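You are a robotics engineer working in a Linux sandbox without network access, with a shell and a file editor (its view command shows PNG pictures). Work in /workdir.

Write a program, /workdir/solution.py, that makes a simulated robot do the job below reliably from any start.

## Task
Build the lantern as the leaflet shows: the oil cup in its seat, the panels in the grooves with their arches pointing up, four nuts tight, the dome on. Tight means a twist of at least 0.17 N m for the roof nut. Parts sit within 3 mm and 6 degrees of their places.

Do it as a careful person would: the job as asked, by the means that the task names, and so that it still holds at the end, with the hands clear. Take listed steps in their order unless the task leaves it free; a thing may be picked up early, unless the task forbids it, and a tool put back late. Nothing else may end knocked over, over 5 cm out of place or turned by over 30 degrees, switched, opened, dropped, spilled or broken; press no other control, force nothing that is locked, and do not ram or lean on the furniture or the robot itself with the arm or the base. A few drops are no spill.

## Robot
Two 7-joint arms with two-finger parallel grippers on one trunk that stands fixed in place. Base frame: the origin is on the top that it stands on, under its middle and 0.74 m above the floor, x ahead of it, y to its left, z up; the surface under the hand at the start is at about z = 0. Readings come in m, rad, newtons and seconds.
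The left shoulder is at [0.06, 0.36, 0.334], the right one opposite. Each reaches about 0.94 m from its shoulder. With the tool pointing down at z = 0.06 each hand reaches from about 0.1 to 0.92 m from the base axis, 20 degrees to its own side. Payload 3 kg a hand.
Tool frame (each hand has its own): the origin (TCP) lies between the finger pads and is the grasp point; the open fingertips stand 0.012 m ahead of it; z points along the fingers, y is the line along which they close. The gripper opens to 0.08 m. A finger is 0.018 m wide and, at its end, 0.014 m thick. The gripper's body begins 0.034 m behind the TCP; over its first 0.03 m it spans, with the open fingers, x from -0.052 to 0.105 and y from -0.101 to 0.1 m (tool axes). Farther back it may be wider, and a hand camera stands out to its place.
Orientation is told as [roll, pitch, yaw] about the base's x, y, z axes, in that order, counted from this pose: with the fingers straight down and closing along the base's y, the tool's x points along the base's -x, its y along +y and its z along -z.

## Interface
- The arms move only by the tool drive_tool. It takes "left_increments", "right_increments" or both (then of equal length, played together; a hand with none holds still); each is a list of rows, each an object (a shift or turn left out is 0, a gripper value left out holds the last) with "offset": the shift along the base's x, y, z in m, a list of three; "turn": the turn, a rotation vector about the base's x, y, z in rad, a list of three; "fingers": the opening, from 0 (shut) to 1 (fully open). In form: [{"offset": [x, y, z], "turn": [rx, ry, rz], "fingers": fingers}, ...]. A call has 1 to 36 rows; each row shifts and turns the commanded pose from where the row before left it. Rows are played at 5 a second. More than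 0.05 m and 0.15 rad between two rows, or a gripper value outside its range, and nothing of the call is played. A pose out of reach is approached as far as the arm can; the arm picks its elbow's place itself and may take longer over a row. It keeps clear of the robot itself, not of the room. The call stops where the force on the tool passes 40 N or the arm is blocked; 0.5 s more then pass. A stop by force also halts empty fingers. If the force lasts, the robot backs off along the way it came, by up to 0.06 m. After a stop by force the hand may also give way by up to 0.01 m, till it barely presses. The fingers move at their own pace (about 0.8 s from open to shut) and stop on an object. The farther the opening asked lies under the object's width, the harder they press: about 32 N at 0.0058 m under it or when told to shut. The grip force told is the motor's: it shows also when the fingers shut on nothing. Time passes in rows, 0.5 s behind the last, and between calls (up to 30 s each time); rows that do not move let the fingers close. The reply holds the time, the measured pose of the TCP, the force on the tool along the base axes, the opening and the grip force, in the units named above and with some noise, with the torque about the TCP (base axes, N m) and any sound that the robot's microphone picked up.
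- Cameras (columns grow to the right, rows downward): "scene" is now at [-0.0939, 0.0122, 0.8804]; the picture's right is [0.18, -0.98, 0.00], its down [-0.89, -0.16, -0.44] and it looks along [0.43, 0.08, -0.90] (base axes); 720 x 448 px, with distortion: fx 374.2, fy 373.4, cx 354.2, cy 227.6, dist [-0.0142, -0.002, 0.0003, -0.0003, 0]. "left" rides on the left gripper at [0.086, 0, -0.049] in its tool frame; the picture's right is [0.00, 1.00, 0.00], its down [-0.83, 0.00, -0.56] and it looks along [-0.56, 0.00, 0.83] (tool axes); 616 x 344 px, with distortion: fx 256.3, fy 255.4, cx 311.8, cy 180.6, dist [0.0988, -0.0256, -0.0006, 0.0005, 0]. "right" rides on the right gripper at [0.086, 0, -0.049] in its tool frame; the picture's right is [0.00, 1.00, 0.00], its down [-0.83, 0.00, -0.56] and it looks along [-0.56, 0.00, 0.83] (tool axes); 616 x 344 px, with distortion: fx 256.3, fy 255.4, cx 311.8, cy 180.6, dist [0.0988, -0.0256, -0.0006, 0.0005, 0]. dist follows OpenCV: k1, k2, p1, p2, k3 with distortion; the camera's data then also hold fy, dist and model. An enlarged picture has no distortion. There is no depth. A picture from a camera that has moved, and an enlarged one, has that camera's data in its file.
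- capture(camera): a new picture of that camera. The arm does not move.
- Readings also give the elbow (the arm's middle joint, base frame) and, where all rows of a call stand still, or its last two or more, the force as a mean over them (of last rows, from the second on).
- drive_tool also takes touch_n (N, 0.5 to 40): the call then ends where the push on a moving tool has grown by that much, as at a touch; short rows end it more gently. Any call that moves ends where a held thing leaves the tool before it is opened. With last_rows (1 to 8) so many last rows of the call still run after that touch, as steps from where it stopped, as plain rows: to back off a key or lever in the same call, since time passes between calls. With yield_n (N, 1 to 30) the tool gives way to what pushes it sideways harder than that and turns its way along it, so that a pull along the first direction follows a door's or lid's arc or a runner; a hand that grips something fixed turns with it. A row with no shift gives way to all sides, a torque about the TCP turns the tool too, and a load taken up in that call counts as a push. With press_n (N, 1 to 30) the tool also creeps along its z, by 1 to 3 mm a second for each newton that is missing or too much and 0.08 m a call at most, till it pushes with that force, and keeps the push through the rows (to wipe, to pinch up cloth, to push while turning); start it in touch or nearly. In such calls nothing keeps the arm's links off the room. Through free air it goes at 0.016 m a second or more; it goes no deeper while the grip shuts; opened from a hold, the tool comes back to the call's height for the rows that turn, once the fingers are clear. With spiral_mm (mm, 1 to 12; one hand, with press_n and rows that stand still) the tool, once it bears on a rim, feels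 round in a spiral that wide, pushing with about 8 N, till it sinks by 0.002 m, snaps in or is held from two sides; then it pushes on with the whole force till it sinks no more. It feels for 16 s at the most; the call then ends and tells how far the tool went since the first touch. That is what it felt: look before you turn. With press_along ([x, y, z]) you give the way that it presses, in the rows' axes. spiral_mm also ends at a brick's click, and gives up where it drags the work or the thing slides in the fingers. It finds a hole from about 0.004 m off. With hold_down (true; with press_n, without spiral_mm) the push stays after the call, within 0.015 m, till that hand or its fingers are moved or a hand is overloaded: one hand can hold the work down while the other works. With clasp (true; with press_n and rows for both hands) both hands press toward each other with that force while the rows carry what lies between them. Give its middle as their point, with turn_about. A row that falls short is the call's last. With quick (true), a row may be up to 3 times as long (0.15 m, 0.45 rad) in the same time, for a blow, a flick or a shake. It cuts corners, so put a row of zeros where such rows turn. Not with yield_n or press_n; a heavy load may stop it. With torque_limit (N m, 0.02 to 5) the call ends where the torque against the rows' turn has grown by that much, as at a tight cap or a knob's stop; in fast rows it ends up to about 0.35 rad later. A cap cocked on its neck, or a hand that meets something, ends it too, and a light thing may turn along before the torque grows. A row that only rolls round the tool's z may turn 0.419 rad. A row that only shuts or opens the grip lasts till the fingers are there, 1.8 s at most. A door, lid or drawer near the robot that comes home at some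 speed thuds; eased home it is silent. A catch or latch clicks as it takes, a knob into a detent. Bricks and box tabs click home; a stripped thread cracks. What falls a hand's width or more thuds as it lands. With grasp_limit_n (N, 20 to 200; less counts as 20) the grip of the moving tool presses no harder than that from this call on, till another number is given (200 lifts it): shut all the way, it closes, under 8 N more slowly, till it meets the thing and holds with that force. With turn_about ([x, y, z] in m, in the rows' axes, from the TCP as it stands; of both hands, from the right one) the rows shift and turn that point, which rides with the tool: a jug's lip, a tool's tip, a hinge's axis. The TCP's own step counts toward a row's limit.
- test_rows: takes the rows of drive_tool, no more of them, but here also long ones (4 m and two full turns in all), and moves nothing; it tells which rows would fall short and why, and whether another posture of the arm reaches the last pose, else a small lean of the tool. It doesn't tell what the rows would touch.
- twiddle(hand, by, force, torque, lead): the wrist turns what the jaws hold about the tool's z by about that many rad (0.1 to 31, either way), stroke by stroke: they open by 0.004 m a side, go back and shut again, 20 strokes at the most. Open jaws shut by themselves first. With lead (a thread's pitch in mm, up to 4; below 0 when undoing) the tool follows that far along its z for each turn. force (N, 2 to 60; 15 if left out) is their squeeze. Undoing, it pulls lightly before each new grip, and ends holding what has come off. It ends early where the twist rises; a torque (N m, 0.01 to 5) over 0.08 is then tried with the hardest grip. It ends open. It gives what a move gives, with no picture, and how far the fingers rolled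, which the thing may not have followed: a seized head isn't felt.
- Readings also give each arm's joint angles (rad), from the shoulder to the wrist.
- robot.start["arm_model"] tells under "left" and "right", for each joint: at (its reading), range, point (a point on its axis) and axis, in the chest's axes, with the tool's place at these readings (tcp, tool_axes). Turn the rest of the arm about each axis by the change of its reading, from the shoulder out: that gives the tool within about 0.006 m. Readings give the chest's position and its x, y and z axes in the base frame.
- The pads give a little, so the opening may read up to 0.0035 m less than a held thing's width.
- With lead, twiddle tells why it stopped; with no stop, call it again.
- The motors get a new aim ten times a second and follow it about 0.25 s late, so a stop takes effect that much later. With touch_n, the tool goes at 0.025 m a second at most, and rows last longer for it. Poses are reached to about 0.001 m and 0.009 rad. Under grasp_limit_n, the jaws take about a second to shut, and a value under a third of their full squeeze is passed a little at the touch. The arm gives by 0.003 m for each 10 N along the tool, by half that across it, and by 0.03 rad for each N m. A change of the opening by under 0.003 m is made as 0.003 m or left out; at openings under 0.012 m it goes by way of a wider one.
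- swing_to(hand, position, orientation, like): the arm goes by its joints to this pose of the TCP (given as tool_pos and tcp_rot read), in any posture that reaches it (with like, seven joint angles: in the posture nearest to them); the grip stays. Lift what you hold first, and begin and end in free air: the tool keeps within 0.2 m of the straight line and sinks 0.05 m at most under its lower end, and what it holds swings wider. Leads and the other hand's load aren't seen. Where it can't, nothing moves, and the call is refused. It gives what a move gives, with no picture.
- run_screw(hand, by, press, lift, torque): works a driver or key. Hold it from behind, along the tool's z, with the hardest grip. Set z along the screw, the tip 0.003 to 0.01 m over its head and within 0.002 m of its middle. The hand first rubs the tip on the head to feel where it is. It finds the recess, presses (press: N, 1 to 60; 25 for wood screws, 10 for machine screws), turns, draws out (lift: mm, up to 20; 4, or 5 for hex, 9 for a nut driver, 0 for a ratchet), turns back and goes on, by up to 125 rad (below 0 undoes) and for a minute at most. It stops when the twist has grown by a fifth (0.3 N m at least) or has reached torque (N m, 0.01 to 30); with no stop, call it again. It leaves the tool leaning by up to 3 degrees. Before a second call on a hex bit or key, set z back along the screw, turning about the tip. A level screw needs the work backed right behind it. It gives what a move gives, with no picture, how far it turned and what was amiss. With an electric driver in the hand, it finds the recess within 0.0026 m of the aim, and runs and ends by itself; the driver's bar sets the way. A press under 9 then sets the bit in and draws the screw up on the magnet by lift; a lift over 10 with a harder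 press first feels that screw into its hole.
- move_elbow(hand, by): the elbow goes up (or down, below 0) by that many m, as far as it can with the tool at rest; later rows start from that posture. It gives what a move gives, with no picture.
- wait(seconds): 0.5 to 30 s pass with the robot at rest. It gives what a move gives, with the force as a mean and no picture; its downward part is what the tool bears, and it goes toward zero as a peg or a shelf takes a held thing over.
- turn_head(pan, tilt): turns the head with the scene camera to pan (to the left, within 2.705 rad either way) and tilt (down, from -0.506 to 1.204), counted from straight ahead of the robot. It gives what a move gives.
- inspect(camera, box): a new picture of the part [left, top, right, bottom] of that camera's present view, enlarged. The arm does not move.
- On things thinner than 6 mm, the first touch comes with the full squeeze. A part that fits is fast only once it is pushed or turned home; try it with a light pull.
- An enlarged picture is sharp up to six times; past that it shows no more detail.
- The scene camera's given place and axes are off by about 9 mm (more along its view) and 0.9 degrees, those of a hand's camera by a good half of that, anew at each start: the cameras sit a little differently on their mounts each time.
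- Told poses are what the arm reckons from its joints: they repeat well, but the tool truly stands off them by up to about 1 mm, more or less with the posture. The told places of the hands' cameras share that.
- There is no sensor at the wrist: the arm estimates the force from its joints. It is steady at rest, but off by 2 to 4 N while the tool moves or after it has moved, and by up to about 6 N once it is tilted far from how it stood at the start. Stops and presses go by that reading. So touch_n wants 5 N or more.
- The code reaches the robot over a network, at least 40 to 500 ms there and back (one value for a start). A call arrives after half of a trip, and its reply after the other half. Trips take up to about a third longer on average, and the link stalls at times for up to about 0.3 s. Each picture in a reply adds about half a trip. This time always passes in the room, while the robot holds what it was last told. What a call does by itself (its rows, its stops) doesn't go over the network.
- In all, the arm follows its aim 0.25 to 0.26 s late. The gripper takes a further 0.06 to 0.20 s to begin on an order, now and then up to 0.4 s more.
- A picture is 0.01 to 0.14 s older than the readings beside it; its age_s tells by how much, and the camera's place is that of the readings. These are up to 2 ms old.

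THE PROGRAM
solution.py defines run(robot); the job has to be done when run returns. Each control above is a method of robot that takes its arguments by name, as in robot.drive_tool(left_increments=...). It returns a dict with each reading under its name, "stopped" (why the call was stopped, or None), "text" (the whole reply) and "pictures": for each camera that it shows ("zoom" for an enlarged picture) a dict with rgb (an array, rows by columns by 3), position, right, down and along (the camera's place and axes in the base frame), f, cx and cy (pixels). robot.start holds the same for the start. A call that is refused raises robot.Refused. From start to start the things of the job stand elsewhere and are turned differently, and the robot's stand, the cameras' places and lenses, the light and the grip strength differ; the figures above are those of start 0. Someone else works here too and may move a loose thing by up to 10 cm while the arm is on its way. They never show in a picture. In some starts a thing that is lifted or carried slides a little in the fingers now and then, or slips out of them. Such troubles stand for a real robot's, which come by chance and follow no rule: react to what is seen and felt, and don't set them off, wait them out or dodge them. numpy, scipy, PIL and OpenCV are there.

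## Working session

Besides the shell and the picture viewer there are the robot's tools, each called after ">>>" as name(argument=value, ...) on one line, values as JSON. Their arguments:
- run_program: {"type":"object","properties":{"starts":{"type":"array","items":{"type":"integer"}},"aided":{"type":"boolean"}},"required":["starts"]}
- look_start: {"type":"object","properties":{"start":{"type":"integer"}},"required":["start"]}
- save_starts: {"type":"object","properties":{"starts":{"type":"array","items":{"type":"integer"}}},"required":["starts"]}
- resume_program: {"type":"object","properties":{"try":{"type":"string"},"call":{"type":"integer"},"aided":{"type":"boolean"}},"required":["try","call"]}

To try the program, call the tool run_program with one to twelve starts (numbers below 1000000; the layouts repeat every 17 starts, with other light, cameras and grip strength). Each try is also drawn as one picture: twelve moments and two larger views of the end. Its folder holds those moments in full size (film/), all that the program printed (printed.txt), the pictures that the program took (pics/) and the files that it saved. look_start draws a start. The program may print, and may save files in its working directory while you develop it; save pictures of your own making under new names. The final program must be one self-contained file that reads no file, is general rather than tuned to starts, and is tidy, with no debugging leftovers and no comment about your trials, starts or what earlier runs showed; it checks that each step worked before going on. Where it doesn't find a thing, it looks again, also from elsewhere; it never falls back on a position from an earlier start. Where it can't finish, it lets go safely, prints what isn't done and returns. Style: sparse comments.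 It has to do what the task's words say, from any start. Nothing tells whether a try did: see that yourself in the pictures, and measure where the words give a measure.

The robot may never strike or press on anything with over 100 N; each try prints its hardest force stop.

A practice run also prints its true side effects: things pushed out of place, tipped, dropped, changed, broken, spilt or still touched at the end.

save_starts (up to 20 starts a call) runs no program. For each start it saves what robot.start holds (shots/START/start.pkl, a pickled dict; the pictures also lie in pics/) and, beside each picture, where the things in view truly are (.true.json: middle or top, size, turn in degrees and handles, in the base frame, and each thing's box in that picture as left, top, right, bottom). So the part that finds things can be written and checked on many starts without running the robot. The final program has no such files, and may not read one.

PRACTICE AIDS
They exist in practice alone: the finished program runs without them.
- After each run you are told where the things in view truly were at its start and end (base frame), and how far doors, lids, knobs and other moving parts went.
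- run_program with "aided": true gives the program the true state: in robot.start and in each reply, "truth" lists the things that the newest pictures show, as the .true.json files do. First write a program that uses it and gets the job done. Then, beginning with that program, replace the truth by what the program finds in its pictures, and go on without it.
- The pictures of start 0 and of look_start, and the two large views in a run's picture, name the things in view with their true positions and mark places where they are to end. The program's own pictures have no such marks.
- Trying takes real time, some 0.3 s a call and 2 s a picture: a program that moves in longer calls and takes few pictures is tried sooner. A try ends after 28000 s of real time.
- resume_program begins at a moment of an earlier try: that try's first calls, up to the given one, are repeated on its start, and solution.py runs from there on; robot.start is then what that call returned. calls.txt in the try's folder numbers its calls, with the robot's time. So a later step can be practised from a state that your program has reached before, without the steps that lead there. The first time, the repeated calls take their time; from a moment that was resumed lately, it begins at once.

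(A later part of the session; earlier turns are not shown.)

```bash
cd /workdir; cat src/f_job.py
```

```text
# ---------------------------------------------------------------- handling

STEEPEST = 58 * DEG
FROM_ABOVE = 0, -12, 12, -24, 24, -36, 36, 46, 55
FROM_BESIDE = [sign * lean for lean in (44, 62, 78, 93, 108, 124, 138) for sign in (1, -1)]
EDGEWAYS = [spin(z=90 * DEG), spin(z=-90 * DEG)]
Plan = namedtuple('Plan', 'cost seat arm pinch grasp posture', defaults=[np.inf, 0] + [None] * 4)


class Pinch:
    """A way to take a part, in mm and degrees.

    The pads close at a height over its foot, with the tool leaning from its axis and drawn back; the hand
    lifts it by hover, and has to let go when it is still short of its seat.
    """

    def __init__(self, height, width, opening, hover, leans, spins=turns(24), back=0, short=0, thin=False):
        self.width, self.opening, self.hover, self.back, self.short = MM * np.array([width, opening, hover, back, short])
        self.clearance, self.bite = (0.3 * MM, -0.5 * MM) if thin else (2.5 * MM, 4 * MM)
        self.poses = np.array([yaw @ shift(z=height * MM) @ spin(y=lean * DEG) @ FINGERS_DOWN @ shift(z=-self.back)
                               for lean in leans for yaw in spins])
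        self.tips = MM * np.array([(x, side * y, 12) for x in (-9, 9) for side in (-1, 1)
                                   for y in (width / 2, opening / 2 + 12)])

    def grasps(self, pose, boxes):
        """Tool poses in the part's frame, raised till the fingertips clear what is under them, and their costs."""
        tools = pose @ self.poses
        tips = placed(tools, self.tips)
        lift = np.maximum(height(tips, boxes) + self.clearance - tips[..., 2], 0).max(1)
        depth = np.abs(tools[:, 2, :3]) @ [0.009, 0, 0.012 - self.back]
        tools[:, 2, 3] += lift
        fair = (tilt_of(tools) < STEEPEST) & (lift < depth - self.bite)
        return inv(pose) @ tools[fair], (1.2 * tilt_of(tools) + 5 * np.abs(tools[:, 2, 1]))[fair]

    def descents(self, goals, sweep=0.):
        """Key poses of the way down to each goal, from the goal up."""
        twists = [goals @ spin(z=angle) for angle in (-sweep, sweep) if sweep]
        return np.stack(twists + [shift(z=self.hover * part) @ goals for part in (0, 0.25, 0.6, 1)], 1)


# The pinches that a part can be mounted with, and further ones to move it with.
MOUNTING = {'cup': [Pinch(25, 39.5, 60, 80, FROM_ABOVE), Pinch(19, 38, 56, 80, FROM_BESIDE)],
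            'post': [Pinch(91, 14, 28, 135, FROM_ABOVE, turns(4)), Pinch(91, 14, 28, 90, (44, -44, 54, -54), turns(4))],
            'panel': [Pinch(83, 2, 20, 135, (0, -12, 12), turns(2)),
                      Pinch(83, 2, 20, 110, (-24, 24, -36, 36, 48), turns(2), short=25),
                      Pinch(72, 74, 80, 90, (44, -44, 54, -54), EDGEWAYS, short=51, thin=True)],
            'roof': [Pinch(19.5, 54, 74, 80, (0, -12, 12, -24, 24, 36))],
            'nut': [Pinch(16.5, 25, 40, 70, [0])],
            'dome': [Pinch(66, 15, 36, 70, FROM_ABOVE), Pinch(23, 57, 76, 80, FROM_BESIDE)]}
MOVING = {**MOUNTING,
          'post': [Pinch(at, 14, 26, 70, FROM_BESIDE[2:-2], turns(4)) for at in (57, 25, 91)],
          'panel': [Pinch(at, 74, 80, 70, (48, -48, 62, -62, 118, -118, 132, -132), EDGEWAYS, thin=True)
                    for at in (45, 18, 74)],
          'nut': [Pinch(16.5, 25, 40, 70, FROM_ABOVE), Pinch(14.5, 25, 38, 70, FROM_BESIDE, back=6)]}
ANYHOW = Pinch(0, 0, 48, 60, FROM_ABOVE)
RING = Pinch(25.5, 31, 44, 70, (0, -12, 12), [SAME, spin(z=np.pi)])


def lying(thing):
    """Turns the model of a part about its axis till it lies as its rest pose does."""
    pose, up = thing.pose, LYING[thing.kind][2, :3]
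    spins = [spin(z=heading(pose[2]) - heading(up))] if thing.kind in ROUND else SPINS[thing.kind]
    return max((pose @ turn for turn in spins), key=lambda pose: pose[2, :3] @ up)


def levelled(thing, rest):
    """The rest pose under a thing that is nearly in it."""
    spot = thing.pose @ inv(rest)
    return shift(*spot[:2, 3]) @ spin(z=heading(spot[:3, 0])) @ rest


class Handler:
    """Takes parts, carries them and puts them on the table."""

    def __init__(self, robot):
        self.cell, self.base = Cell(robot), Thing('base')
        self.reserved = []
        self.unsure = set()

    def hand_of(self, thing):
        return thing.holder if thing.holder in self.cell.arms else None

    def loose(self):
        return [thing for thing in self.cell.standing() if thing.holder is None and thing.kind in MOVING]

    def placings(self, arm, thing, pinch, grasps, seats, sweep=0.):
        """Cost and hovering posture for each grasp at each seat."""
        goals = np.array([shift(z=pinch.short * seat[2, 2]) @ seat @ grasp for grasp in grasps for seat, _ in seats])
        _, first, index = np.unique(goals.reshape(-1, 16).round(4) + 0., axis=0, return_index=True, return_inverse=True)
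        goals, index = goals[first], index.ravel()
        outward = goals[:, :2, 3] - self.base.pose[:2, 3]
        facing = np.sum(unit(goals[:, :2, 0]) * unit(outward), 1)
        fair = np.abs(facing) > 0.97 if sweep else tilt_of(goals) < STEEPEST
        costs, postures = np.full(len(goals), np.inf), np.zeros((len(goals), 7))
        costs[fair], postures[fair] = arm.rate(pinch.descents(goals[fair], sweep), pinch.opening, [thing])
        costs += 1.2 * tilt_of(goals) + 0.2 * (abs(norm(outward, axis=1) - 0.05) < 0.03) * (1 - facing)
        return (costs[index].reshape(len(grasps), -1) + [cost for _, cost in seats],
                postures[index].reshape(len(grasps), -1, 7))

    def choose(self, thing, pinches, seats, sweep=0., limit=np.inf):
        """The cheapest plan to take a thing to one of the seats."""
        best, boxes = Plan(limit), self.cell.boxes([thing])
        for rank, pinch in enumerate(pinches):
            origin = shift(*cloud([thing]).mean(0)) if pinch is ANYHOW else thing.pose
            grasps, extra = pinch.grasps(origin, boxes)
            grasps, extra = inv(thing.pose) @ origin @ grasps, extra + 0.5 * rank
            fair = tilt_of(np.array([seat for seat, _ in seats])[:, None] @ grasps).min(0) < STEEPEST
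            for arm in self.cell.arms:
                chosen = np.flatnonzero(fair & (extra < best.cost))
                costs, postures = arm.rate(pinch.descents(thing.pose @ grasps[chosen]), pinch.opening, [thing])
                costs += extra[chosen] + 0.2 * (np.abs(arm.joints - REST)[:6].max() < 0.1)
                cheap = [k for k in np.argsort(costs) if costs[k] < best.cost][:max(5, 300 // len(seats))]
                if cheap:
                    costs = costs[cheap, None] + self.placings(arm, thing, pinch, grasps[chosen[cheap]], seats, sweep)[0]
                    if costs.min() < best.cost:
                        k, seat = np.unravel_index(costs.argmin(), costs.shape)
                        best = Plan(costs.min(), seat, arm, pinch, grasps[chosen[cheap[k]]], postures[cheap[k]])
        return best

    def free_spots(self, thing, count, ignored=()):
        """Roomy places on the table that both arms reach, each with a cost."""
        cell = self.cell
        spots = np.stack(np.meshgrid(np.arange(0.22, cell.far - 0.12, 0.02), np.arange(-0.44, 0.45, 0.02), 0), -1)
        spots = spots.reshape(-1, 3)
        boxes = cell.boxes([*thing.family(), *ignored]) + self.reserved
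        boxes += [(self.base.pose, LANTERN)] * (thing is not self.base)
        points = apply(LYING[thing.kind] if thing.kind in MARKS else SAME, thing.shape.points)
        room = distance(spots, boxes) - max(norm(points[:, :2], axis=1).max(), 0.018)
        tall = distance(spots + [0, 0, 0.09], [box for box in boxes if box[1][4] > 0.06])
        feet = distance(spots, cell.columns)
        costs = (20 * np.maximum(0.06 - room, 0) + 8 * np.maximum(0.17 - tall, 0) + 8 * np.maximum(0.25 - feet, 0)
                 + norm(spots[:, :2] - [0.38, 0], axis=1) + 0.5 * norm(spots[:, :2] - thing.pose[:2, 3], axis=1))
        costs[(room < 0.008) | (spots[:, 1] < cell.right + 0.1)] = np.inf
        chosen = []
        while len(chosen) < count and np.isfinite(costs.min()):
            chosen.append((shift(*spots[costs.argmin()]), costs.min()))
            costs[norm(spots - chosen[-1][0][:3, 3], axis=1) < 0.07] = np.inf
        if not chosen:
            raise Trouble('there is no free place on the table')
        return chosen

    def table_seats(self, thing, attitude):
        return [(spot @ yaw @ attitude, cost) for spot, cost in self.free_spots(thing, 4) for yaw in turns(12)]

    def mislay(self, thing):
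        thing.attach(None, thing.pose)
        self.cell.things += [thing] * (thing not in self.cell.things)
        self.cell.missing.append(thing)
        self.unsure.add(thing)

    def lose(self, thing, why):
        self.mislay(thing)
        raise Trouble(why)

    def rest(self, thing):
        """Levels the model of a part that stands or lies flat on the table."""
        rest = SAME if upright(thing) or thing.kind not in LYING else LYING[thing.kind]
        if rest is not SAME:
            thing.move(lying(thing))
        way, turn = gap(thing.pose, levelled(thing, rest))
        if norm(way) < 0.004 and norm(turn) < 0.12:
            thing.move(levelled(thing, rest))

    def locate(self, arm, view, thing, spread):
        """Measures a thing that stands on the table; if it has gone, it counts as missing."""
        before = thing.pose
        spins = not (upright(thing) and thing.kind in ROUND)
        axes = shift(*cloud([thing]).mean(0))
        support = view.fit(thing, axes, [spread, spread, 0, 0, 0, spins * spread * 12], self.cell.known())
        shown = view.outline(thing.family()) & ~view.outline(view.fingers + arm.load)
        if support < 0.25 or not shown.any() or view.masks()[1][shown].mean() > (0.45 if thing.kind == 'panel' else 0.3):
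            thing.move(before)
            self.lose(thing, f'the {thing.kind} is not where it was')

    def refine(self, view, thing):
        """Measures a part within the play that its holder leaves it."""
        play = {'post': [0.001, 0.001, 0, 0.015, 0.015, 0.1], 'panel': [0.002, 0.001, 0, 0.1, 0.005, 0.02],
                'roof': [0.002, 0.002, 0, 0, 0, 0.02]}.get(thing.kind, [0.002, 0.002, 0, 0, 0, 0])
        return view.fit(thing, thing.pose, play, self.cell.known(), whole=False)

    def find_grooves(self, view, post):
        """Turns a post by quarters till its grooves lie as the notches in its top; tells whether it had to."""
        contrasts = np.full(4, np.nan)
        for k, side in enumerate(turns(4)):
            levels = []
            for across in ((-0.8, 0, 0.8), (-3.5, 3.5)):
                spots = apply(post.pose @ side, MM * np.array([(x, y, 103.2) for x in (4.2, 5.2, 6.2) for y in across]))
                pixels = view.project(spots[~view.hidden(spots, [post])])
                if len(pixels) > 2:
                    levels.append(np.median(map_coordinates(view.image.mean(2), pixels.T[::-1], order=1)))
            if len(levels) == 2:
                contrasts[k] = abs(levels[0] / levels[1] - 1)
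        votes = np.nan_to_num(contrasts / np.nanmax([*contrasts, 0.2]) - 0.5)
        quarter = np.argmax(votes + np.roll(votes, -1) + [0.3, 0, 0, 0])
        post.move(post.pose @ turns(4)[quarter])
        return quarter > 0

    def holds(self, arm):
        return abs(arm.opening - arm.width) < min(0.003, 0.6 * arm.width)

    def check_hold(self, arm, thing):
        if not self.holds(arm):
            raise Trouble(f'the {thing.kind} has slipped in the fingers')

    def measure_held(self, arm, view, thing):
        """Measures how a part lies between the pads; a slide is believed only if it fits clearly better."""
        self.check_hold(arm, thing)
        before, tried = thing.pose, []
        for drop, play, doubt in ((0, 0, 0), (0.004, 0.004, 0.1), (0.012, 0.004, 0.13)):
            if all(support < 0.9 - doubt for support, _ in tried):
                thing.move(shift(z=-drop) @ before)
                spread = ([0.0002, 0.0006, play, 0.008, 0.015 + 10 * play, 0.01] if thing.kind in MARKS else
                          [0.001 + play, 0.0006, play, 0.003, 0.003 + 40 * play, 0])
                tried.append((view.fit(thing, arm.pose, spread, self.cell.known()) - doubt, thing.pose))
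        support, pose = max(tried, key=lambda entry: entry[0])
        thing.move(pose if support > 0.25 else before)
        if support <= 0.25:
            raise Trouble(f'the {thing.kind} cannot be made out in the fingers')

    def over(self, thing, goal):
        """The pose from which the open fingers come straight down round a thing."""
        way = unit([0, 0, 1] - goal[2, 1] * goal[:3, 1])
        return shift(*way * np.clip(cloud([thing])[:, 2].max() - goal[2, 3] + 0.022, 0.015, 0.06)) @ goal

    def approach(self, thing, plan):
        """Brings the open hand over a thing and measures it from close by."""
        arm, root, planned = plan.arm, thing.holder or thing, thing.pose
        self.cell.other(arm).park()
        arm.travel(plan.posture)
        self.locate(arm, arm.look(cloud(root.family()), 0.02), root, 0.014)
        if norm(gap(planned, thing.pose)[0]) > 0.01:
            raise Trouble(f'the {thing.kind} stands off the place that was planned for')
        arm.go(self.over(thing, thing.pose @ plan.grasp), opening=plan.pinch.opening)
        view = arm.look(cloud([thing]))
        if root is thing:
            self.locate(arm, view, thing, 0.004)
            if thing.kind in MARKS and not upright(thing) and turn_right_way([view], thing, self.cell.known()):
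                thing.move(lying(thing))
                raise Trouble(f'the {thing.kind} lies the other way round than was planned for')
        elif self.refine(view, thing) < 0.35:
            self.lose(thing, f'the {thing.kind} is not in its place in the {root.kind}')
        elif thing.kind == 'post':
            self.unsure.discard(thing)
            if self.find_grooves(view, thing):
                raise Trouble('the post has its grooves on other sides than was planned for')

    def reach(self, thing, plan):
        arm, goal = plan.arm, thing.pose @ plan.grasp
        arm.go(shift(*0.7 * gap(goal, self.over(thing, goal))[0]) @ goal)
        deeper = 0.003 * (plan.pinch.bite < 0)
        if arm.go(shift(z=-deeper) @ goal, step=0.004, touch=7) and gap(goal, arm.pose)[0][2] > 0.002:
            arm.barred.append(goal)
            raise Trouble(f'the hand met something on its way down to the {thing.kind}')

    def take(self, thing, plan):
        arm, pinch = plan.arm, plan.pinch
        self.reach(thing, plan)
        arm.grip(0)
        if arm.opening < 0.001 or pinch.width and abs(arm.opening - pinch.width) > 0.003:
            arm.grip(pinch.opening)
            arm.barred.append(arm.pose)
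            raise Trouble(f'the fingers did not close well on the {thing.kind}')
        askew = gap(inv(plan.grasp), inv(arm.pose) @ thing.pose)[0]
        thing.attach(arm, shift(askew[0], 0, askew[2]) @ inv(plan.grasp))
        arm.pinch, arm.width, arm.patience = pinch, arm.opening, 3
        arm.drive([{'offset': [0, 0, 0.002]}] * 2)
        arm.rise(0.016, step=0.005)
        arm.rise(pinch.hover - 0.02, step=0.03)
        self.check_hold(arm, thing)

    def carry(self, arm, thing, seats, sweep=0.):
        """Brings the held thing over the best of the seats and tells which that is."""
        costs, postures = self.placings(arm, thing, arm.pinch, [inv(thing.place)], seats, sweep)
        if not np.isfinite(costs.min()):
            raise Trouble(f'the {thing.kind} cannot be brought to its place as it is held')
        arm.travel(postures[0, costs.argmin()])
        return int(costs.argmin())

    def release(self, arm, thing, holder, place):
        arm.grip(arm.pinch.opening)
        thing.attach(holder, place)
        arm.rise(0.03, step=0.01)
        arm.rise(0.04)

    def set_down(self, arm, thing, seats, rest=None):
        """Puts the held thing on the table. Without a rest pose that it comes to, it has to be looked for."""
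        seat = seats[self.carry(arm, thing, seats)][0]
        arm.go(shift(z=0.03) @ seat @ inv(thing.place))
        if rest is not None:
            self.measure_held(arm, arm.look(cloud([thing]), 0.015), thing)
        arm.go(shift(z=-0.004) @ seat @ inv(thing.place), step=0.002, touch=5)
        self.cell.things += [thing] * (thing not in self.cell.things)
        if rest is None:
            self.mislay(thing)
            self.release(arm, thing, None, thing.pose)
        else:
            self.release(arm, thing, None, levelled(thing, rest))
            self.locate(arm, arm.look(cloud([thing]), 0.02), thing, 0.008)

    def put_away(self, arm, thing):
        """Puts a held thing on the table as it is, or with the hand straightened."""
        straight = spin(*unit(np.cross(arm.pose[:3, 2], [0, 0, -1])) * tilt_of(arm.pose))
        options = [(thing.pose, 0, 0), (straight @ thing.pose, 0.003, 1.5), (straight @ thing.pose, 0.015, 3)]
        self.set_down(arm, thing, [(seat, cost + extra) for pose, up, extra in options
                                   for seat, cost in self.table_seats(thing, shift(z=up) @ grounded(thing.kind, pose))])

    def shift_to(self, thing, pinches, seats, rest, limit):
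        """Moves a thing to one of these places on the table; False if no arm can at less than this cost."""
        plan = self.choose(thing, pinches, seats, limit=limit)
        if plan.arm:
            self.approach(thing, plan)
            self.take(thing, plan)
            self.set_down(plan.arm, thing, seats, rest)
        return bool(plan.arm)

    def stand_up(self, thing, limit):
        """Sets a round part upright in a roomy place; a lying one with the hand tilted first one way, then the other."""
        leans = (0,) if upright(thing) or thing.kind != 'nut' else (8, 16)
        seats = [(seat, cost + lean / 15) for lean in leans
                 for seat, cost in self.table_seats(thing, shift(z=8.6 * MM * np.sin(lean * DEG)) @ spin(y=lean * DEG))]
        return self.shift_to(thing, MOVING[thing.kind], seats, SAME, limit)

    def lay_down(self, thing, limit):
        """Lays a part in a roomy place, turned so that a tilted hand can take it there."""
        rest, pinch = LYING[thing.kind], (MOVING if thing.kind in ROUND else MOUNTING)[thing.kind][-1]
        grasps = pinch.grasps(rest, [])[0]
        grasps = grasps[(tilt_of(grasps) < STEEPEST) & (np.abs((rest @ grasps)[:, 2, 1]) < 0.01)]
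        seats = self.table_seats(thing, rest)
        later = np.min([self.placings(arm, thing, pinch, grasps, seats)[0] for arm in self.cell.arms], (0, 1))
        seats = [(seat, cost) for (seat, _), cost in zip(seats, later) if np.isfinite(cost)]
        return bool(seats) and self.shift_to(thing, MOVING[thing.kind], seats, rest, limit)

    def make_room(self, thing):
        """Moves a loose part to a better place or attitude; False if no hand gets at it."""
        kind = thing.kind
        return not thing.holder and any(
            kind not in MARKS and self.stand_up(thing, limit)
            or kind in LYING and not upright(thing) and self.lay_down(thing, limit)
            or kind == 'nut' and self.shift_to(thing, [ANYHOW], self.table_seats(thing, grounded(kind, thing.pose)), None, limit)
            for limit in (5.3, np.inf))

    def clear_round(self, thing):
        """Moves a loose neighbour away from a thing; False if there is none that a hand gets at."""
        near = [(distance(cloud([thing]), other.boxes()).min(), k, other)
                for k, other in enumerate(self.loose()) if other is not thing]
        return any(self.make_room(other) for apart, _, other in sorted(near)
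                   if apart < 0.03 + 1.5 * cloud([other])[:, 2].max())
```

```bash
cd /workdir; cat src/g_job.py; cat mk.sh; ls dev runs
```

```text
# ---------------------------------------------------------------- the job

STROKE = 0.835
EASY = 2.5
# How high over its seat a part first meets the lantern.
ENTRY = {'cup': 0.005, 'post': 0.011, 'panel': 0.092, 'roof': 0.012, 'nut': 0.009, 'dome': 0.007}


class Job(Handler):
    def __init__(self, robot):
        super().__init__(robot)
        self.racks = [Thing('post rack'), Thing('panel rack')]
        self.parts = [Thing('cup'), *self.racks[0].load, *self.racks[1].load, Thing('roof'),
                      *[Thing('nut') for _ in range(4)], Thing('dome')]
        self.site, self.slack = None, []

    def mounted(self, kind):
        return [part for part in self.base.load if part.kind == kind]

    def settled(self, part):
        if part.holder is not self.base or part.kind != 'post':
            return part.holder is self.base
        return part not in self.unsure and any(norm(part.place - place) < 0.5 for place in PLACES['post'])

    def vacancies(self, part):
        """The places on the base that are left for a part, as seats, and how far the hand turns there.

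        A post that no hand brings in the right way round may go in otherwise and be turned afterwards.
        """
        spins = SPINS['post'] if part.kind == 'post' and part.holder is not self.base else [SAME]
        options = [(place @ turn, 1.5 * bool(k)) for k, turn in enumerate(spins)
                   for place in vacant(PLACES[part.kind], self.base, part)]
        return ([place for place, _ in options], [(self.base.pose @ place, cost) for place, cost in options],
                STROKE * (part.kind == 'nut'))

    # ------------------------------------------------------------ making ready

    def rehearse(self, site, rated, ignored=()):
        """Thinks the build through with the base at a site; tells the highest cost that rated gives a part."""
        saved, missing = [(thing, thing.holder, thing.place) for thing in [self.base, *self.parts]], self.cell.missing
        self.cell.missing = [*missing, *ignored]
        self.base.attach(None, site)
        worst = 0.
        for part in self.parts:
            if part.holder is not self.base and np.isfinite(worst):
                places, *goal = self.vacancies(part)
                plan = rated(part, *goal)
                worst = max(worst, plan.cost)
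                part.attach(self.base, places[plan.seat])
        for thing, holder, place in saved:
            thing.attach(holder, place)
        self.cell.missing = missing
        return worst

    def effort(self, part, seats, sweep):
        """What a part costs at its best seat; a loose one could be moved first, so its own place doesn't count."""
        pinch = MOUNTING[part.kind][0]
        if part.holder in self.racks:
            return self.choose(part, MOUNTING[part.kind][:-1], seats, sweep)
        grasps = pinch.poses[::24 if part.kind in ROUND else 1]
        costs = np.min([self.placings(arm, part, pinch, grasps, seats, sweep)[0] for arm in self.cell.arms], (0, 1))
        return Plan(costs.min(), costs.argmin())

    def pull(self, way):
        """The cheapest plan to pull the base this way by its ring, and the loose parts that lie in its track."""
        base, loose, best = self.base, self.loose(), Plan()
        track = placed(np.array([shift(*way * part) @ base.pose for part in np.linspace(0, 1, 15)]), filling(base))
        room = distance(track, self.cell.boxes([base, *loose]) + self.cell.columns).min(1)
        tools = shift(*base.pose[:3, 3]) @ spin(z=heading(way) + np.pi / 2) @ RING.poses
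        paths = np.stack([shift(*way * part + [0, 0, up * RING.hover]) @ tools
                          for part, up in ((1, 1), (1, 0), (0.5, 0), (0, 0), (0, 1))], 1)
        for arm in self.cell.arms if room.min() > min(room[0] - 0.002, 0.02) else ():
            costs, postures = arm.rate(paths, RING.opening, [base, *loose])
            costs += 1.2 * tilt_of(tools)
            if costs.min() < best.cost:
                best = Plan(costs.min(), 0, arm, RING, inv(base.pose) @ tools[costs.argmin()], postures[costs.argmin()])
        return best, [part for part in loose if distance(track, part.boxes()).min() < 0.02
                      or best.arm and distance(placed(paths[:, 1:4], hand_balls(0.04)), part.boxes()).min() < 0.02]

    def site_base(self):
        """Leaves the base where it is if there is room to work there, else pulls it to a better place."""
        base = self.base
        here = self.rehearse(base.pose, self.effort, self.loose())
        print('site cost', here)
        options = []
        for spot, _ in self.free_spots(base, 14, self.loose()) if here > EASY and not base.load else ():
            way = spot[:3, 3] - base.pose[:3, 3]
            plan, blockers = self.pull(way)
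            if plan.arm and len(options) < 4:
                cost = self.rehearse(shift(*way) @ base.pose, self.effort, self.loose())
                print('site', way, cost, plan.cost, len(blockers))
                if cost < here - 0.5:
                    options.append((cost + 0.3 * (plan.cost + len(blockers)) + norm(way), way, plan, blockers))
        for _, way, plan, blockers in sorted(options, key=lambda option: option[0]):
            self.reserved = [(shift(*way * part) @ base.pose, LANTERN) for part in np.linspace(0, 1, 6)]
            if all(self.make_room(part) for part in blockers):
                self.drag(plan, way)
                break
        self.reserved, self.site = [], base.pose

    def drag(self, plan, way):
        arm, base = plan.arm, self.base
        self.approach(base, plan)
        self.reach(base, plan)
        arm.grip(RING.width)
        arm.go(shift(*way) @ arm.pose, step=0.008)
        arm.pinch = RING
        self.release(arm, base, None, shift(*way) @ base.pose)
        self.locate(arm, arm.look(cloud([base]), 0.02), base, 0.014)

    def prepare(self, part):
        """Stands a nut up, and moves a part that the lantern would hem in; False if no hand gets at it yet."""
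        def rated(other, *goal):
            return self.choose(part, MOUNTING[part.kind], *goal) if other is part else Plan(0)

        return upright(part) and self.rehearse(self.base.pose, rated) < EASY or self.make_room(part) and upright(part)

    def make_ready(self):
        self.persist(self.site_base)
        waiting = [part for part in self.loose() if part.kind != 'cup']
        for _ in range(3):
            waiting = [part for part in waiting if not self.persist(self.prepare, part)]

    # ------------------------------------------------------------ mounting

    def guides(self, part, place):
        """The mounted parts that a part goes into or onto."""
        if part.kind in ('nut', 'dome'):
            return self.mounted('roof')
        posts = sorted(self.mounted('post'), key=lambda post: norm((post.place - place)[:2, 3]))
        return posts[:{'panel': 2, 'roof': 4}.get(part.kind, 0)]

    def seat(self, part, place):
        """Where a part belongs, going by its guides."""
        pose, guides = self.base.pose @ place, self.guides(part, place)
        if part.kind == 'panel':
            a, b = (min(apply(post.pose, GROOVE_TOPS), key=lambda top: norm(top - pose[:3, 3])) for post in guides)
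            return shift(*(a + b)[:2] / 2, pose[2, 3]) @ spin(z=heading((b - a) * np.sign((b - a) @ pose[:3, 0])))
        if part.kind == 'roof':
            pose[:2, 3] = np.mean([(post.pose @ shift(z=0.115))[:2, 3] for post in guides], 0)
        elif guides:
            roof = guides[0]
            pose = roof.pose @ inv(min(PLACES['roof'], key=lambda ideal: norm(ideal - roof.place))) @ place
        return pose

    def sight(self, arm, part, place):
        """Measures the held part and its seat in one picture."""
        seat, points = self.seat(part, place), cloud([part])
        points = points[points[:, 2] < points[:, 2].min() + 0.05]
        view = arm.look(np.vstack([points, seat[:3, 3] + [0, 0, ENTRY[part.kind]]]), 0.025)
        self.measure_held(arm, view, part)
        if not self.mounted('roof'):
            view.fit(self.base, seat, [0.002, 0.002, 0, 0, 0, 0.005], self.cell.known())
        if part.kind != 'roof':
            for guide in self.guides(part, place):
                self.refine(view, guide)

    def insert(self, arm, part, place):
        """Lowers the held part into its seat, or starts a nut on its stud."""
        short = arm.pinch.short
        entry = ENTRY[part.kind] - short

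        def aim(height):
            goal = self.seat(part, place) @ inv(part.place)
            return shift(*aside * MM * unit(goal[:2, 0]), short + height) @ goal

        def left():
            return gap(aim(0), arm.pose)[0][2]

        view = arm.look(cloud(self.base.family() + [part]))
        self.measure_held(arm, view, part)
        self.locate(arm, view, self.base, 0.012)
        for aside in (0, 0, -1.4, 1.4, -2.8, 2.8):
            arm.go(aim(entry + 0.012), step=0.03)
            self.sight(arm, part, place)
            for height in (0.008, 0.005, 0.002):
                arm.go(aim(entry + height))
            if entry > 0.03 and not arm.go(aim(entry - 0.008), step=0.002, touch=6):
                arm.go(aim(0.006), step=0.005, touch=8)
            if part.kind == 'nut':
                arm.go(aim(0.004), step=0.002, touch=6)
                arm.drive([{'turn': [0, 0, -STROKE / 6]}] * 12, press_n=5, press_along=[0, 0, -1],
                          turn_about=gap(arm.pose, part.pose)[0].tolist())
                if left() > 0.0068:
                    arm.drive([{}] * 3, press_n=8, press_along=[0, 0, -1], spiral_mm=3)
            elif entry < 0.03 or left() < 0.01:
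                arm.go(aim(0 if short else -0.004), step=0.002, touch=6)
            print(part.kind, 'left', (gap(aim(0), arm.pose)[0] / MM).round(1), arm.reading('contact_force'))
            self.check_hold(arm, part)
            if left() < (0.007 if part.kind == 'nut' else min(0.6 * entry, 0.005)):
                return
            arm.rise(entry + 0.012 - left(), step=0.01)
        raise Trouble(f'the {part.kind} does not go into its place')

    def screw(self, arm, nut, place):
        """Runs a started nut down in quick strokes, then tightens it."""
        end = shift(*nut.pose[:2, 3], place[2, 3] + 0.0195) @ spin(z=heading(-arm.pose[:3, 0])) @ FINGERS_DOWN
        forth = [{'fingers': 0}] + [{'turn': [0, 0, -STROKE / 2]}] * 4
        back = [{'fingers': 0.39}] + [{'turn': [0, 0, STROKE / 2]}] * 4
        arm.grip(0.031)
        nut.attach(self.base, place)
        self.slack.append(nut)
        self.persist(arm.go, end)
        for _ in range(6):
            if arm.drive((back + forth) * 3) or arm.opening < 0.02:
                break
        if self.persist(self.tighten, arm, end):
            self.slack.remove(nut)

    def tighten(self, arm, end):
        """Twists a nut, stroke by stroke, till the wrist feels it tight."""
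        for _ in range(30):
            arm.grip(0.031)
            arm.go(end @ spin(z=-2 * STROKE))
            stopped = self.cell.call('twiddle', hand=arm.name, by=2 * STROKE, lead=1, torque=0.26, force=40)['stopped']
            print('twiddle', stopped)
            if stopped and 'twist' in stopped:
                return True
        return False

    def verify(self, arm, part):
        """Looks whether a part that was let go sits at its height in its place."""
        view = arm.look(cloud(self.base.family()))
        self.locate(arm, view, self.base, 0.005)
        seat = part.pose
        view.fit(part, seat, [0.0003, 0.0003, 0.008, 0, 0, 0], self.cell.known())
        proud = gap(seat, part.pose)[0][2]
        part.move(seat)
        if self.refine(view, part) < 0.3 or proud > 0.003:
            self.lose(part, f'the {part.kind} is not seen in its place')

    def mount(self, part):
        """One step toward having a part in its place."""
        places, seats, sweep = self.vacancies(part)
        if not self.hand_of(part):
            plan = self.choose(part, MOUNTING[part.kind], seats, sweep)
            if not plan.arm:
                if self.make_room(part) or self.clear_round(part):
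                    return
                raise Trouble(f'no hand can bring the {part.kind} to its place')
            self.approach(part, plan)
            if self.settled(part):
                return
            self.take(part, plan)
        arm = part.holder
        place = places[self.carry(arm, part, seats, sweep)]
        self.insert(arm, part, place @ spin(z=sweep))
        if part.kind == 'nut':
            self.screw(arm, part, place)
        self.release(arm, part, self.base, inv(self.base.pose) @ self.seat(part, place))
        self.verify(arm, part)

    # ------------------------------------------------------------ putting things right

    def berths(self, part):
        """Holders and places that a part may have come to sit in."""
        berths = [(rack, slot) for rack in self.racks if RACKED[rack.kind][0] == part.kind
                  for slot in vacant(RACKED[rack.kind][1], rack, part)]
        if all(other.holder is self.base for other in self.parts[:self.parts.index(part)]):
            places = {(*place[:2, 3].round(3),): place for place in self.vacancies(part)[0]}
            berths += [(self.base, place) for place in places.values()]
        return berths

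    def seek(self, part):
        """Finds a part that has fallen or has been moved."""
        cell, berths = self.cell, self.berths(part)
        best, known = (0.35, None, None), cell.known() + cell.leaflet
        for spot in cell.clues(part):
            search = Search(cell.look_round(spot), part, known)
            poses = [holder.pose @ place for holder, place in berths]
            poses = [pose for pose in poses if norm(pose[:2, 3] - spot[:2]) < 0.1] + search.candidates(spot, cell.boxes())
            best = max([best] + [(*search.merit(pose, 0.002), search) for pose in poses], key=lambda entry: entry[0])
            if best[0] > 0.55:
                break
        _, pose, search = best
        if search is None:
            raise Trouble(f'the {part.kind} is nowhere to be seen')
        part.move(pose)
        cell.missing.remove(part)
        if part.kind in MARKS:
            turn_right_way(search.views, part, known)
        for holder, place in berths:
            seat = holder.pose @ place
            pose = max((part.pose @ turn for turn in SPINS[part.kind]), key=lambda pose: pose[:3, 0] @ seat[:3, 0])
            if norm(gap(seat, pose)[0]) < 0.003 and norm(gap(seat, pose)[1]) < (0.2 if holder in self.racks else 0.14):
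                cell.things.remove(part)
                return part.attach(holder, place)
        self.rest(part)

    def recover(self, keep=None):
        """Lifts the hands clear, puts down what they should not keep, and finds what is missing."""
        cell = self.cell
        for arm in cell.arms:
            for thing in list(arm.load):
                arm.grip(0)
                if arm.opening < 0.001:
                    self.mislay(thing)
            if arm.pose[2, 3] < 0.2:
                arm.rise(min(0.1, 0.22 - arm.pose[2, 3]), step=0.02)
            arm.patience -= 1
            for thing in list(arm.load):
                if thing is not keep or arm.patience < 0 or not self.holds(arm):
                    self.put_away(arm, thing)
        if not set(cell.missing) <= set(self.parts):
            cell.find()
        for thing in list(cell.missing):
            if thing not in self.parts:
                raise Trouble(f'the {thing.kind} is nowhere to be seen')
            self.seek(thing)

    def persist(self, action, *arguments, keep=None):
        """Tries an action till it meets no trouble, putting things right in between."""
        for attempt in range(8):
            try:
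                if attempt or self.cell.missing:
                    self.recover(keep)
                return action(*arguments)
            except Trouble as trouble:
                print('trouble:', trouble)
        raise Trouble('too many troubles in one step')

    def advance(self, part):
        if not self.settled(part):
            self.mount(part)

    def build(self):
        for part in self.parts:
            for _ in range(6):
                self.persist(self.advance, part, keep=part)
            if not self.settled(part):
                raise Trouble(f'the {part.kind} could not be mounted')

    def leave(self):
        """Puts down what the hands hold and takes them away."""
        self.cell.missing = []
        for arm in self.cell.arms:
            try:
                for thing in list(arm.load):
                    self.put_away(arm, thing)
                arm.park()
            except Trouble as trouble:
                print(f'the {arm.name} hand stays where it is:', trouble)


def run(robot):
    job = Job(robot)
    try:
        job.cell.survey([job.base, *job.racks, *[part for part in job.parts if not part.holder]])
        job.make_ready()
        job.build()
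    except Trouble as trouble:
        print('not finished:', trouble)
    job.leave()
    for part in job.parts:
        if not job.settled(part) or part in job.slack:
            print(f'not done: a {part.kind} is', 'not tight' if job.settled(part) else 'not in its place')
#!/bin/sh
cd /workdir; if [ "$1" = final ]; then cat src/*.py > solution.py; else cat src/*.py dev/debug.py $1 > solution.py; fi; python3 -m py_compile solution.py
dev:
bench.py
core0.py
d1.py
d2.py
debug.py
e1.py
e2.py
e3.py
e4.py
e5.py
e6.py
e7.py
ed.py
f1.py
f2.py
fix2.npy
g1.py
k1.py
k2.py
kin.py
layouts.pkl
lib.py
m1.py
m1b.py
m2.py
map.py
o1.py
p1.py
p2.py
pads.npy
s1.py
s2.py
s3.py
s4.py
s5.py
s6.py
sv.py
vis0.py
x1.py
x1a.py
x1b.py
x1c.py
x1rows.pkl
x2.py
x3.py
x4.py
x5.py

runs:
002_start2
003_start2
004_start2
005_start2
006_start1
006_start14
006_start16
006_start6
006_start8
007_start2
008_start2
009_start18
009_start2
009_start31
009_start42
010_start2
010_start23
010_start35
010_start48
011_start5
012_start5
013_start5
014_start5
015_start5
016_start5
017_start5
018_start5
019_start5
020_start5
021_start5
022_start5
023_start21
023_start5
024_start5
024_start9
025_start0
025_start1
025_start14
025_start3
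025_start4
025_start6
025_start7
025_start8
026_start7
027_start9
028_start9
029_start9
030_start9
031_start10
031_start11
031_start12
031_start13
031_start15
031_start16
031_start2
032_start1
032_start3
032_start4
032_start5
```

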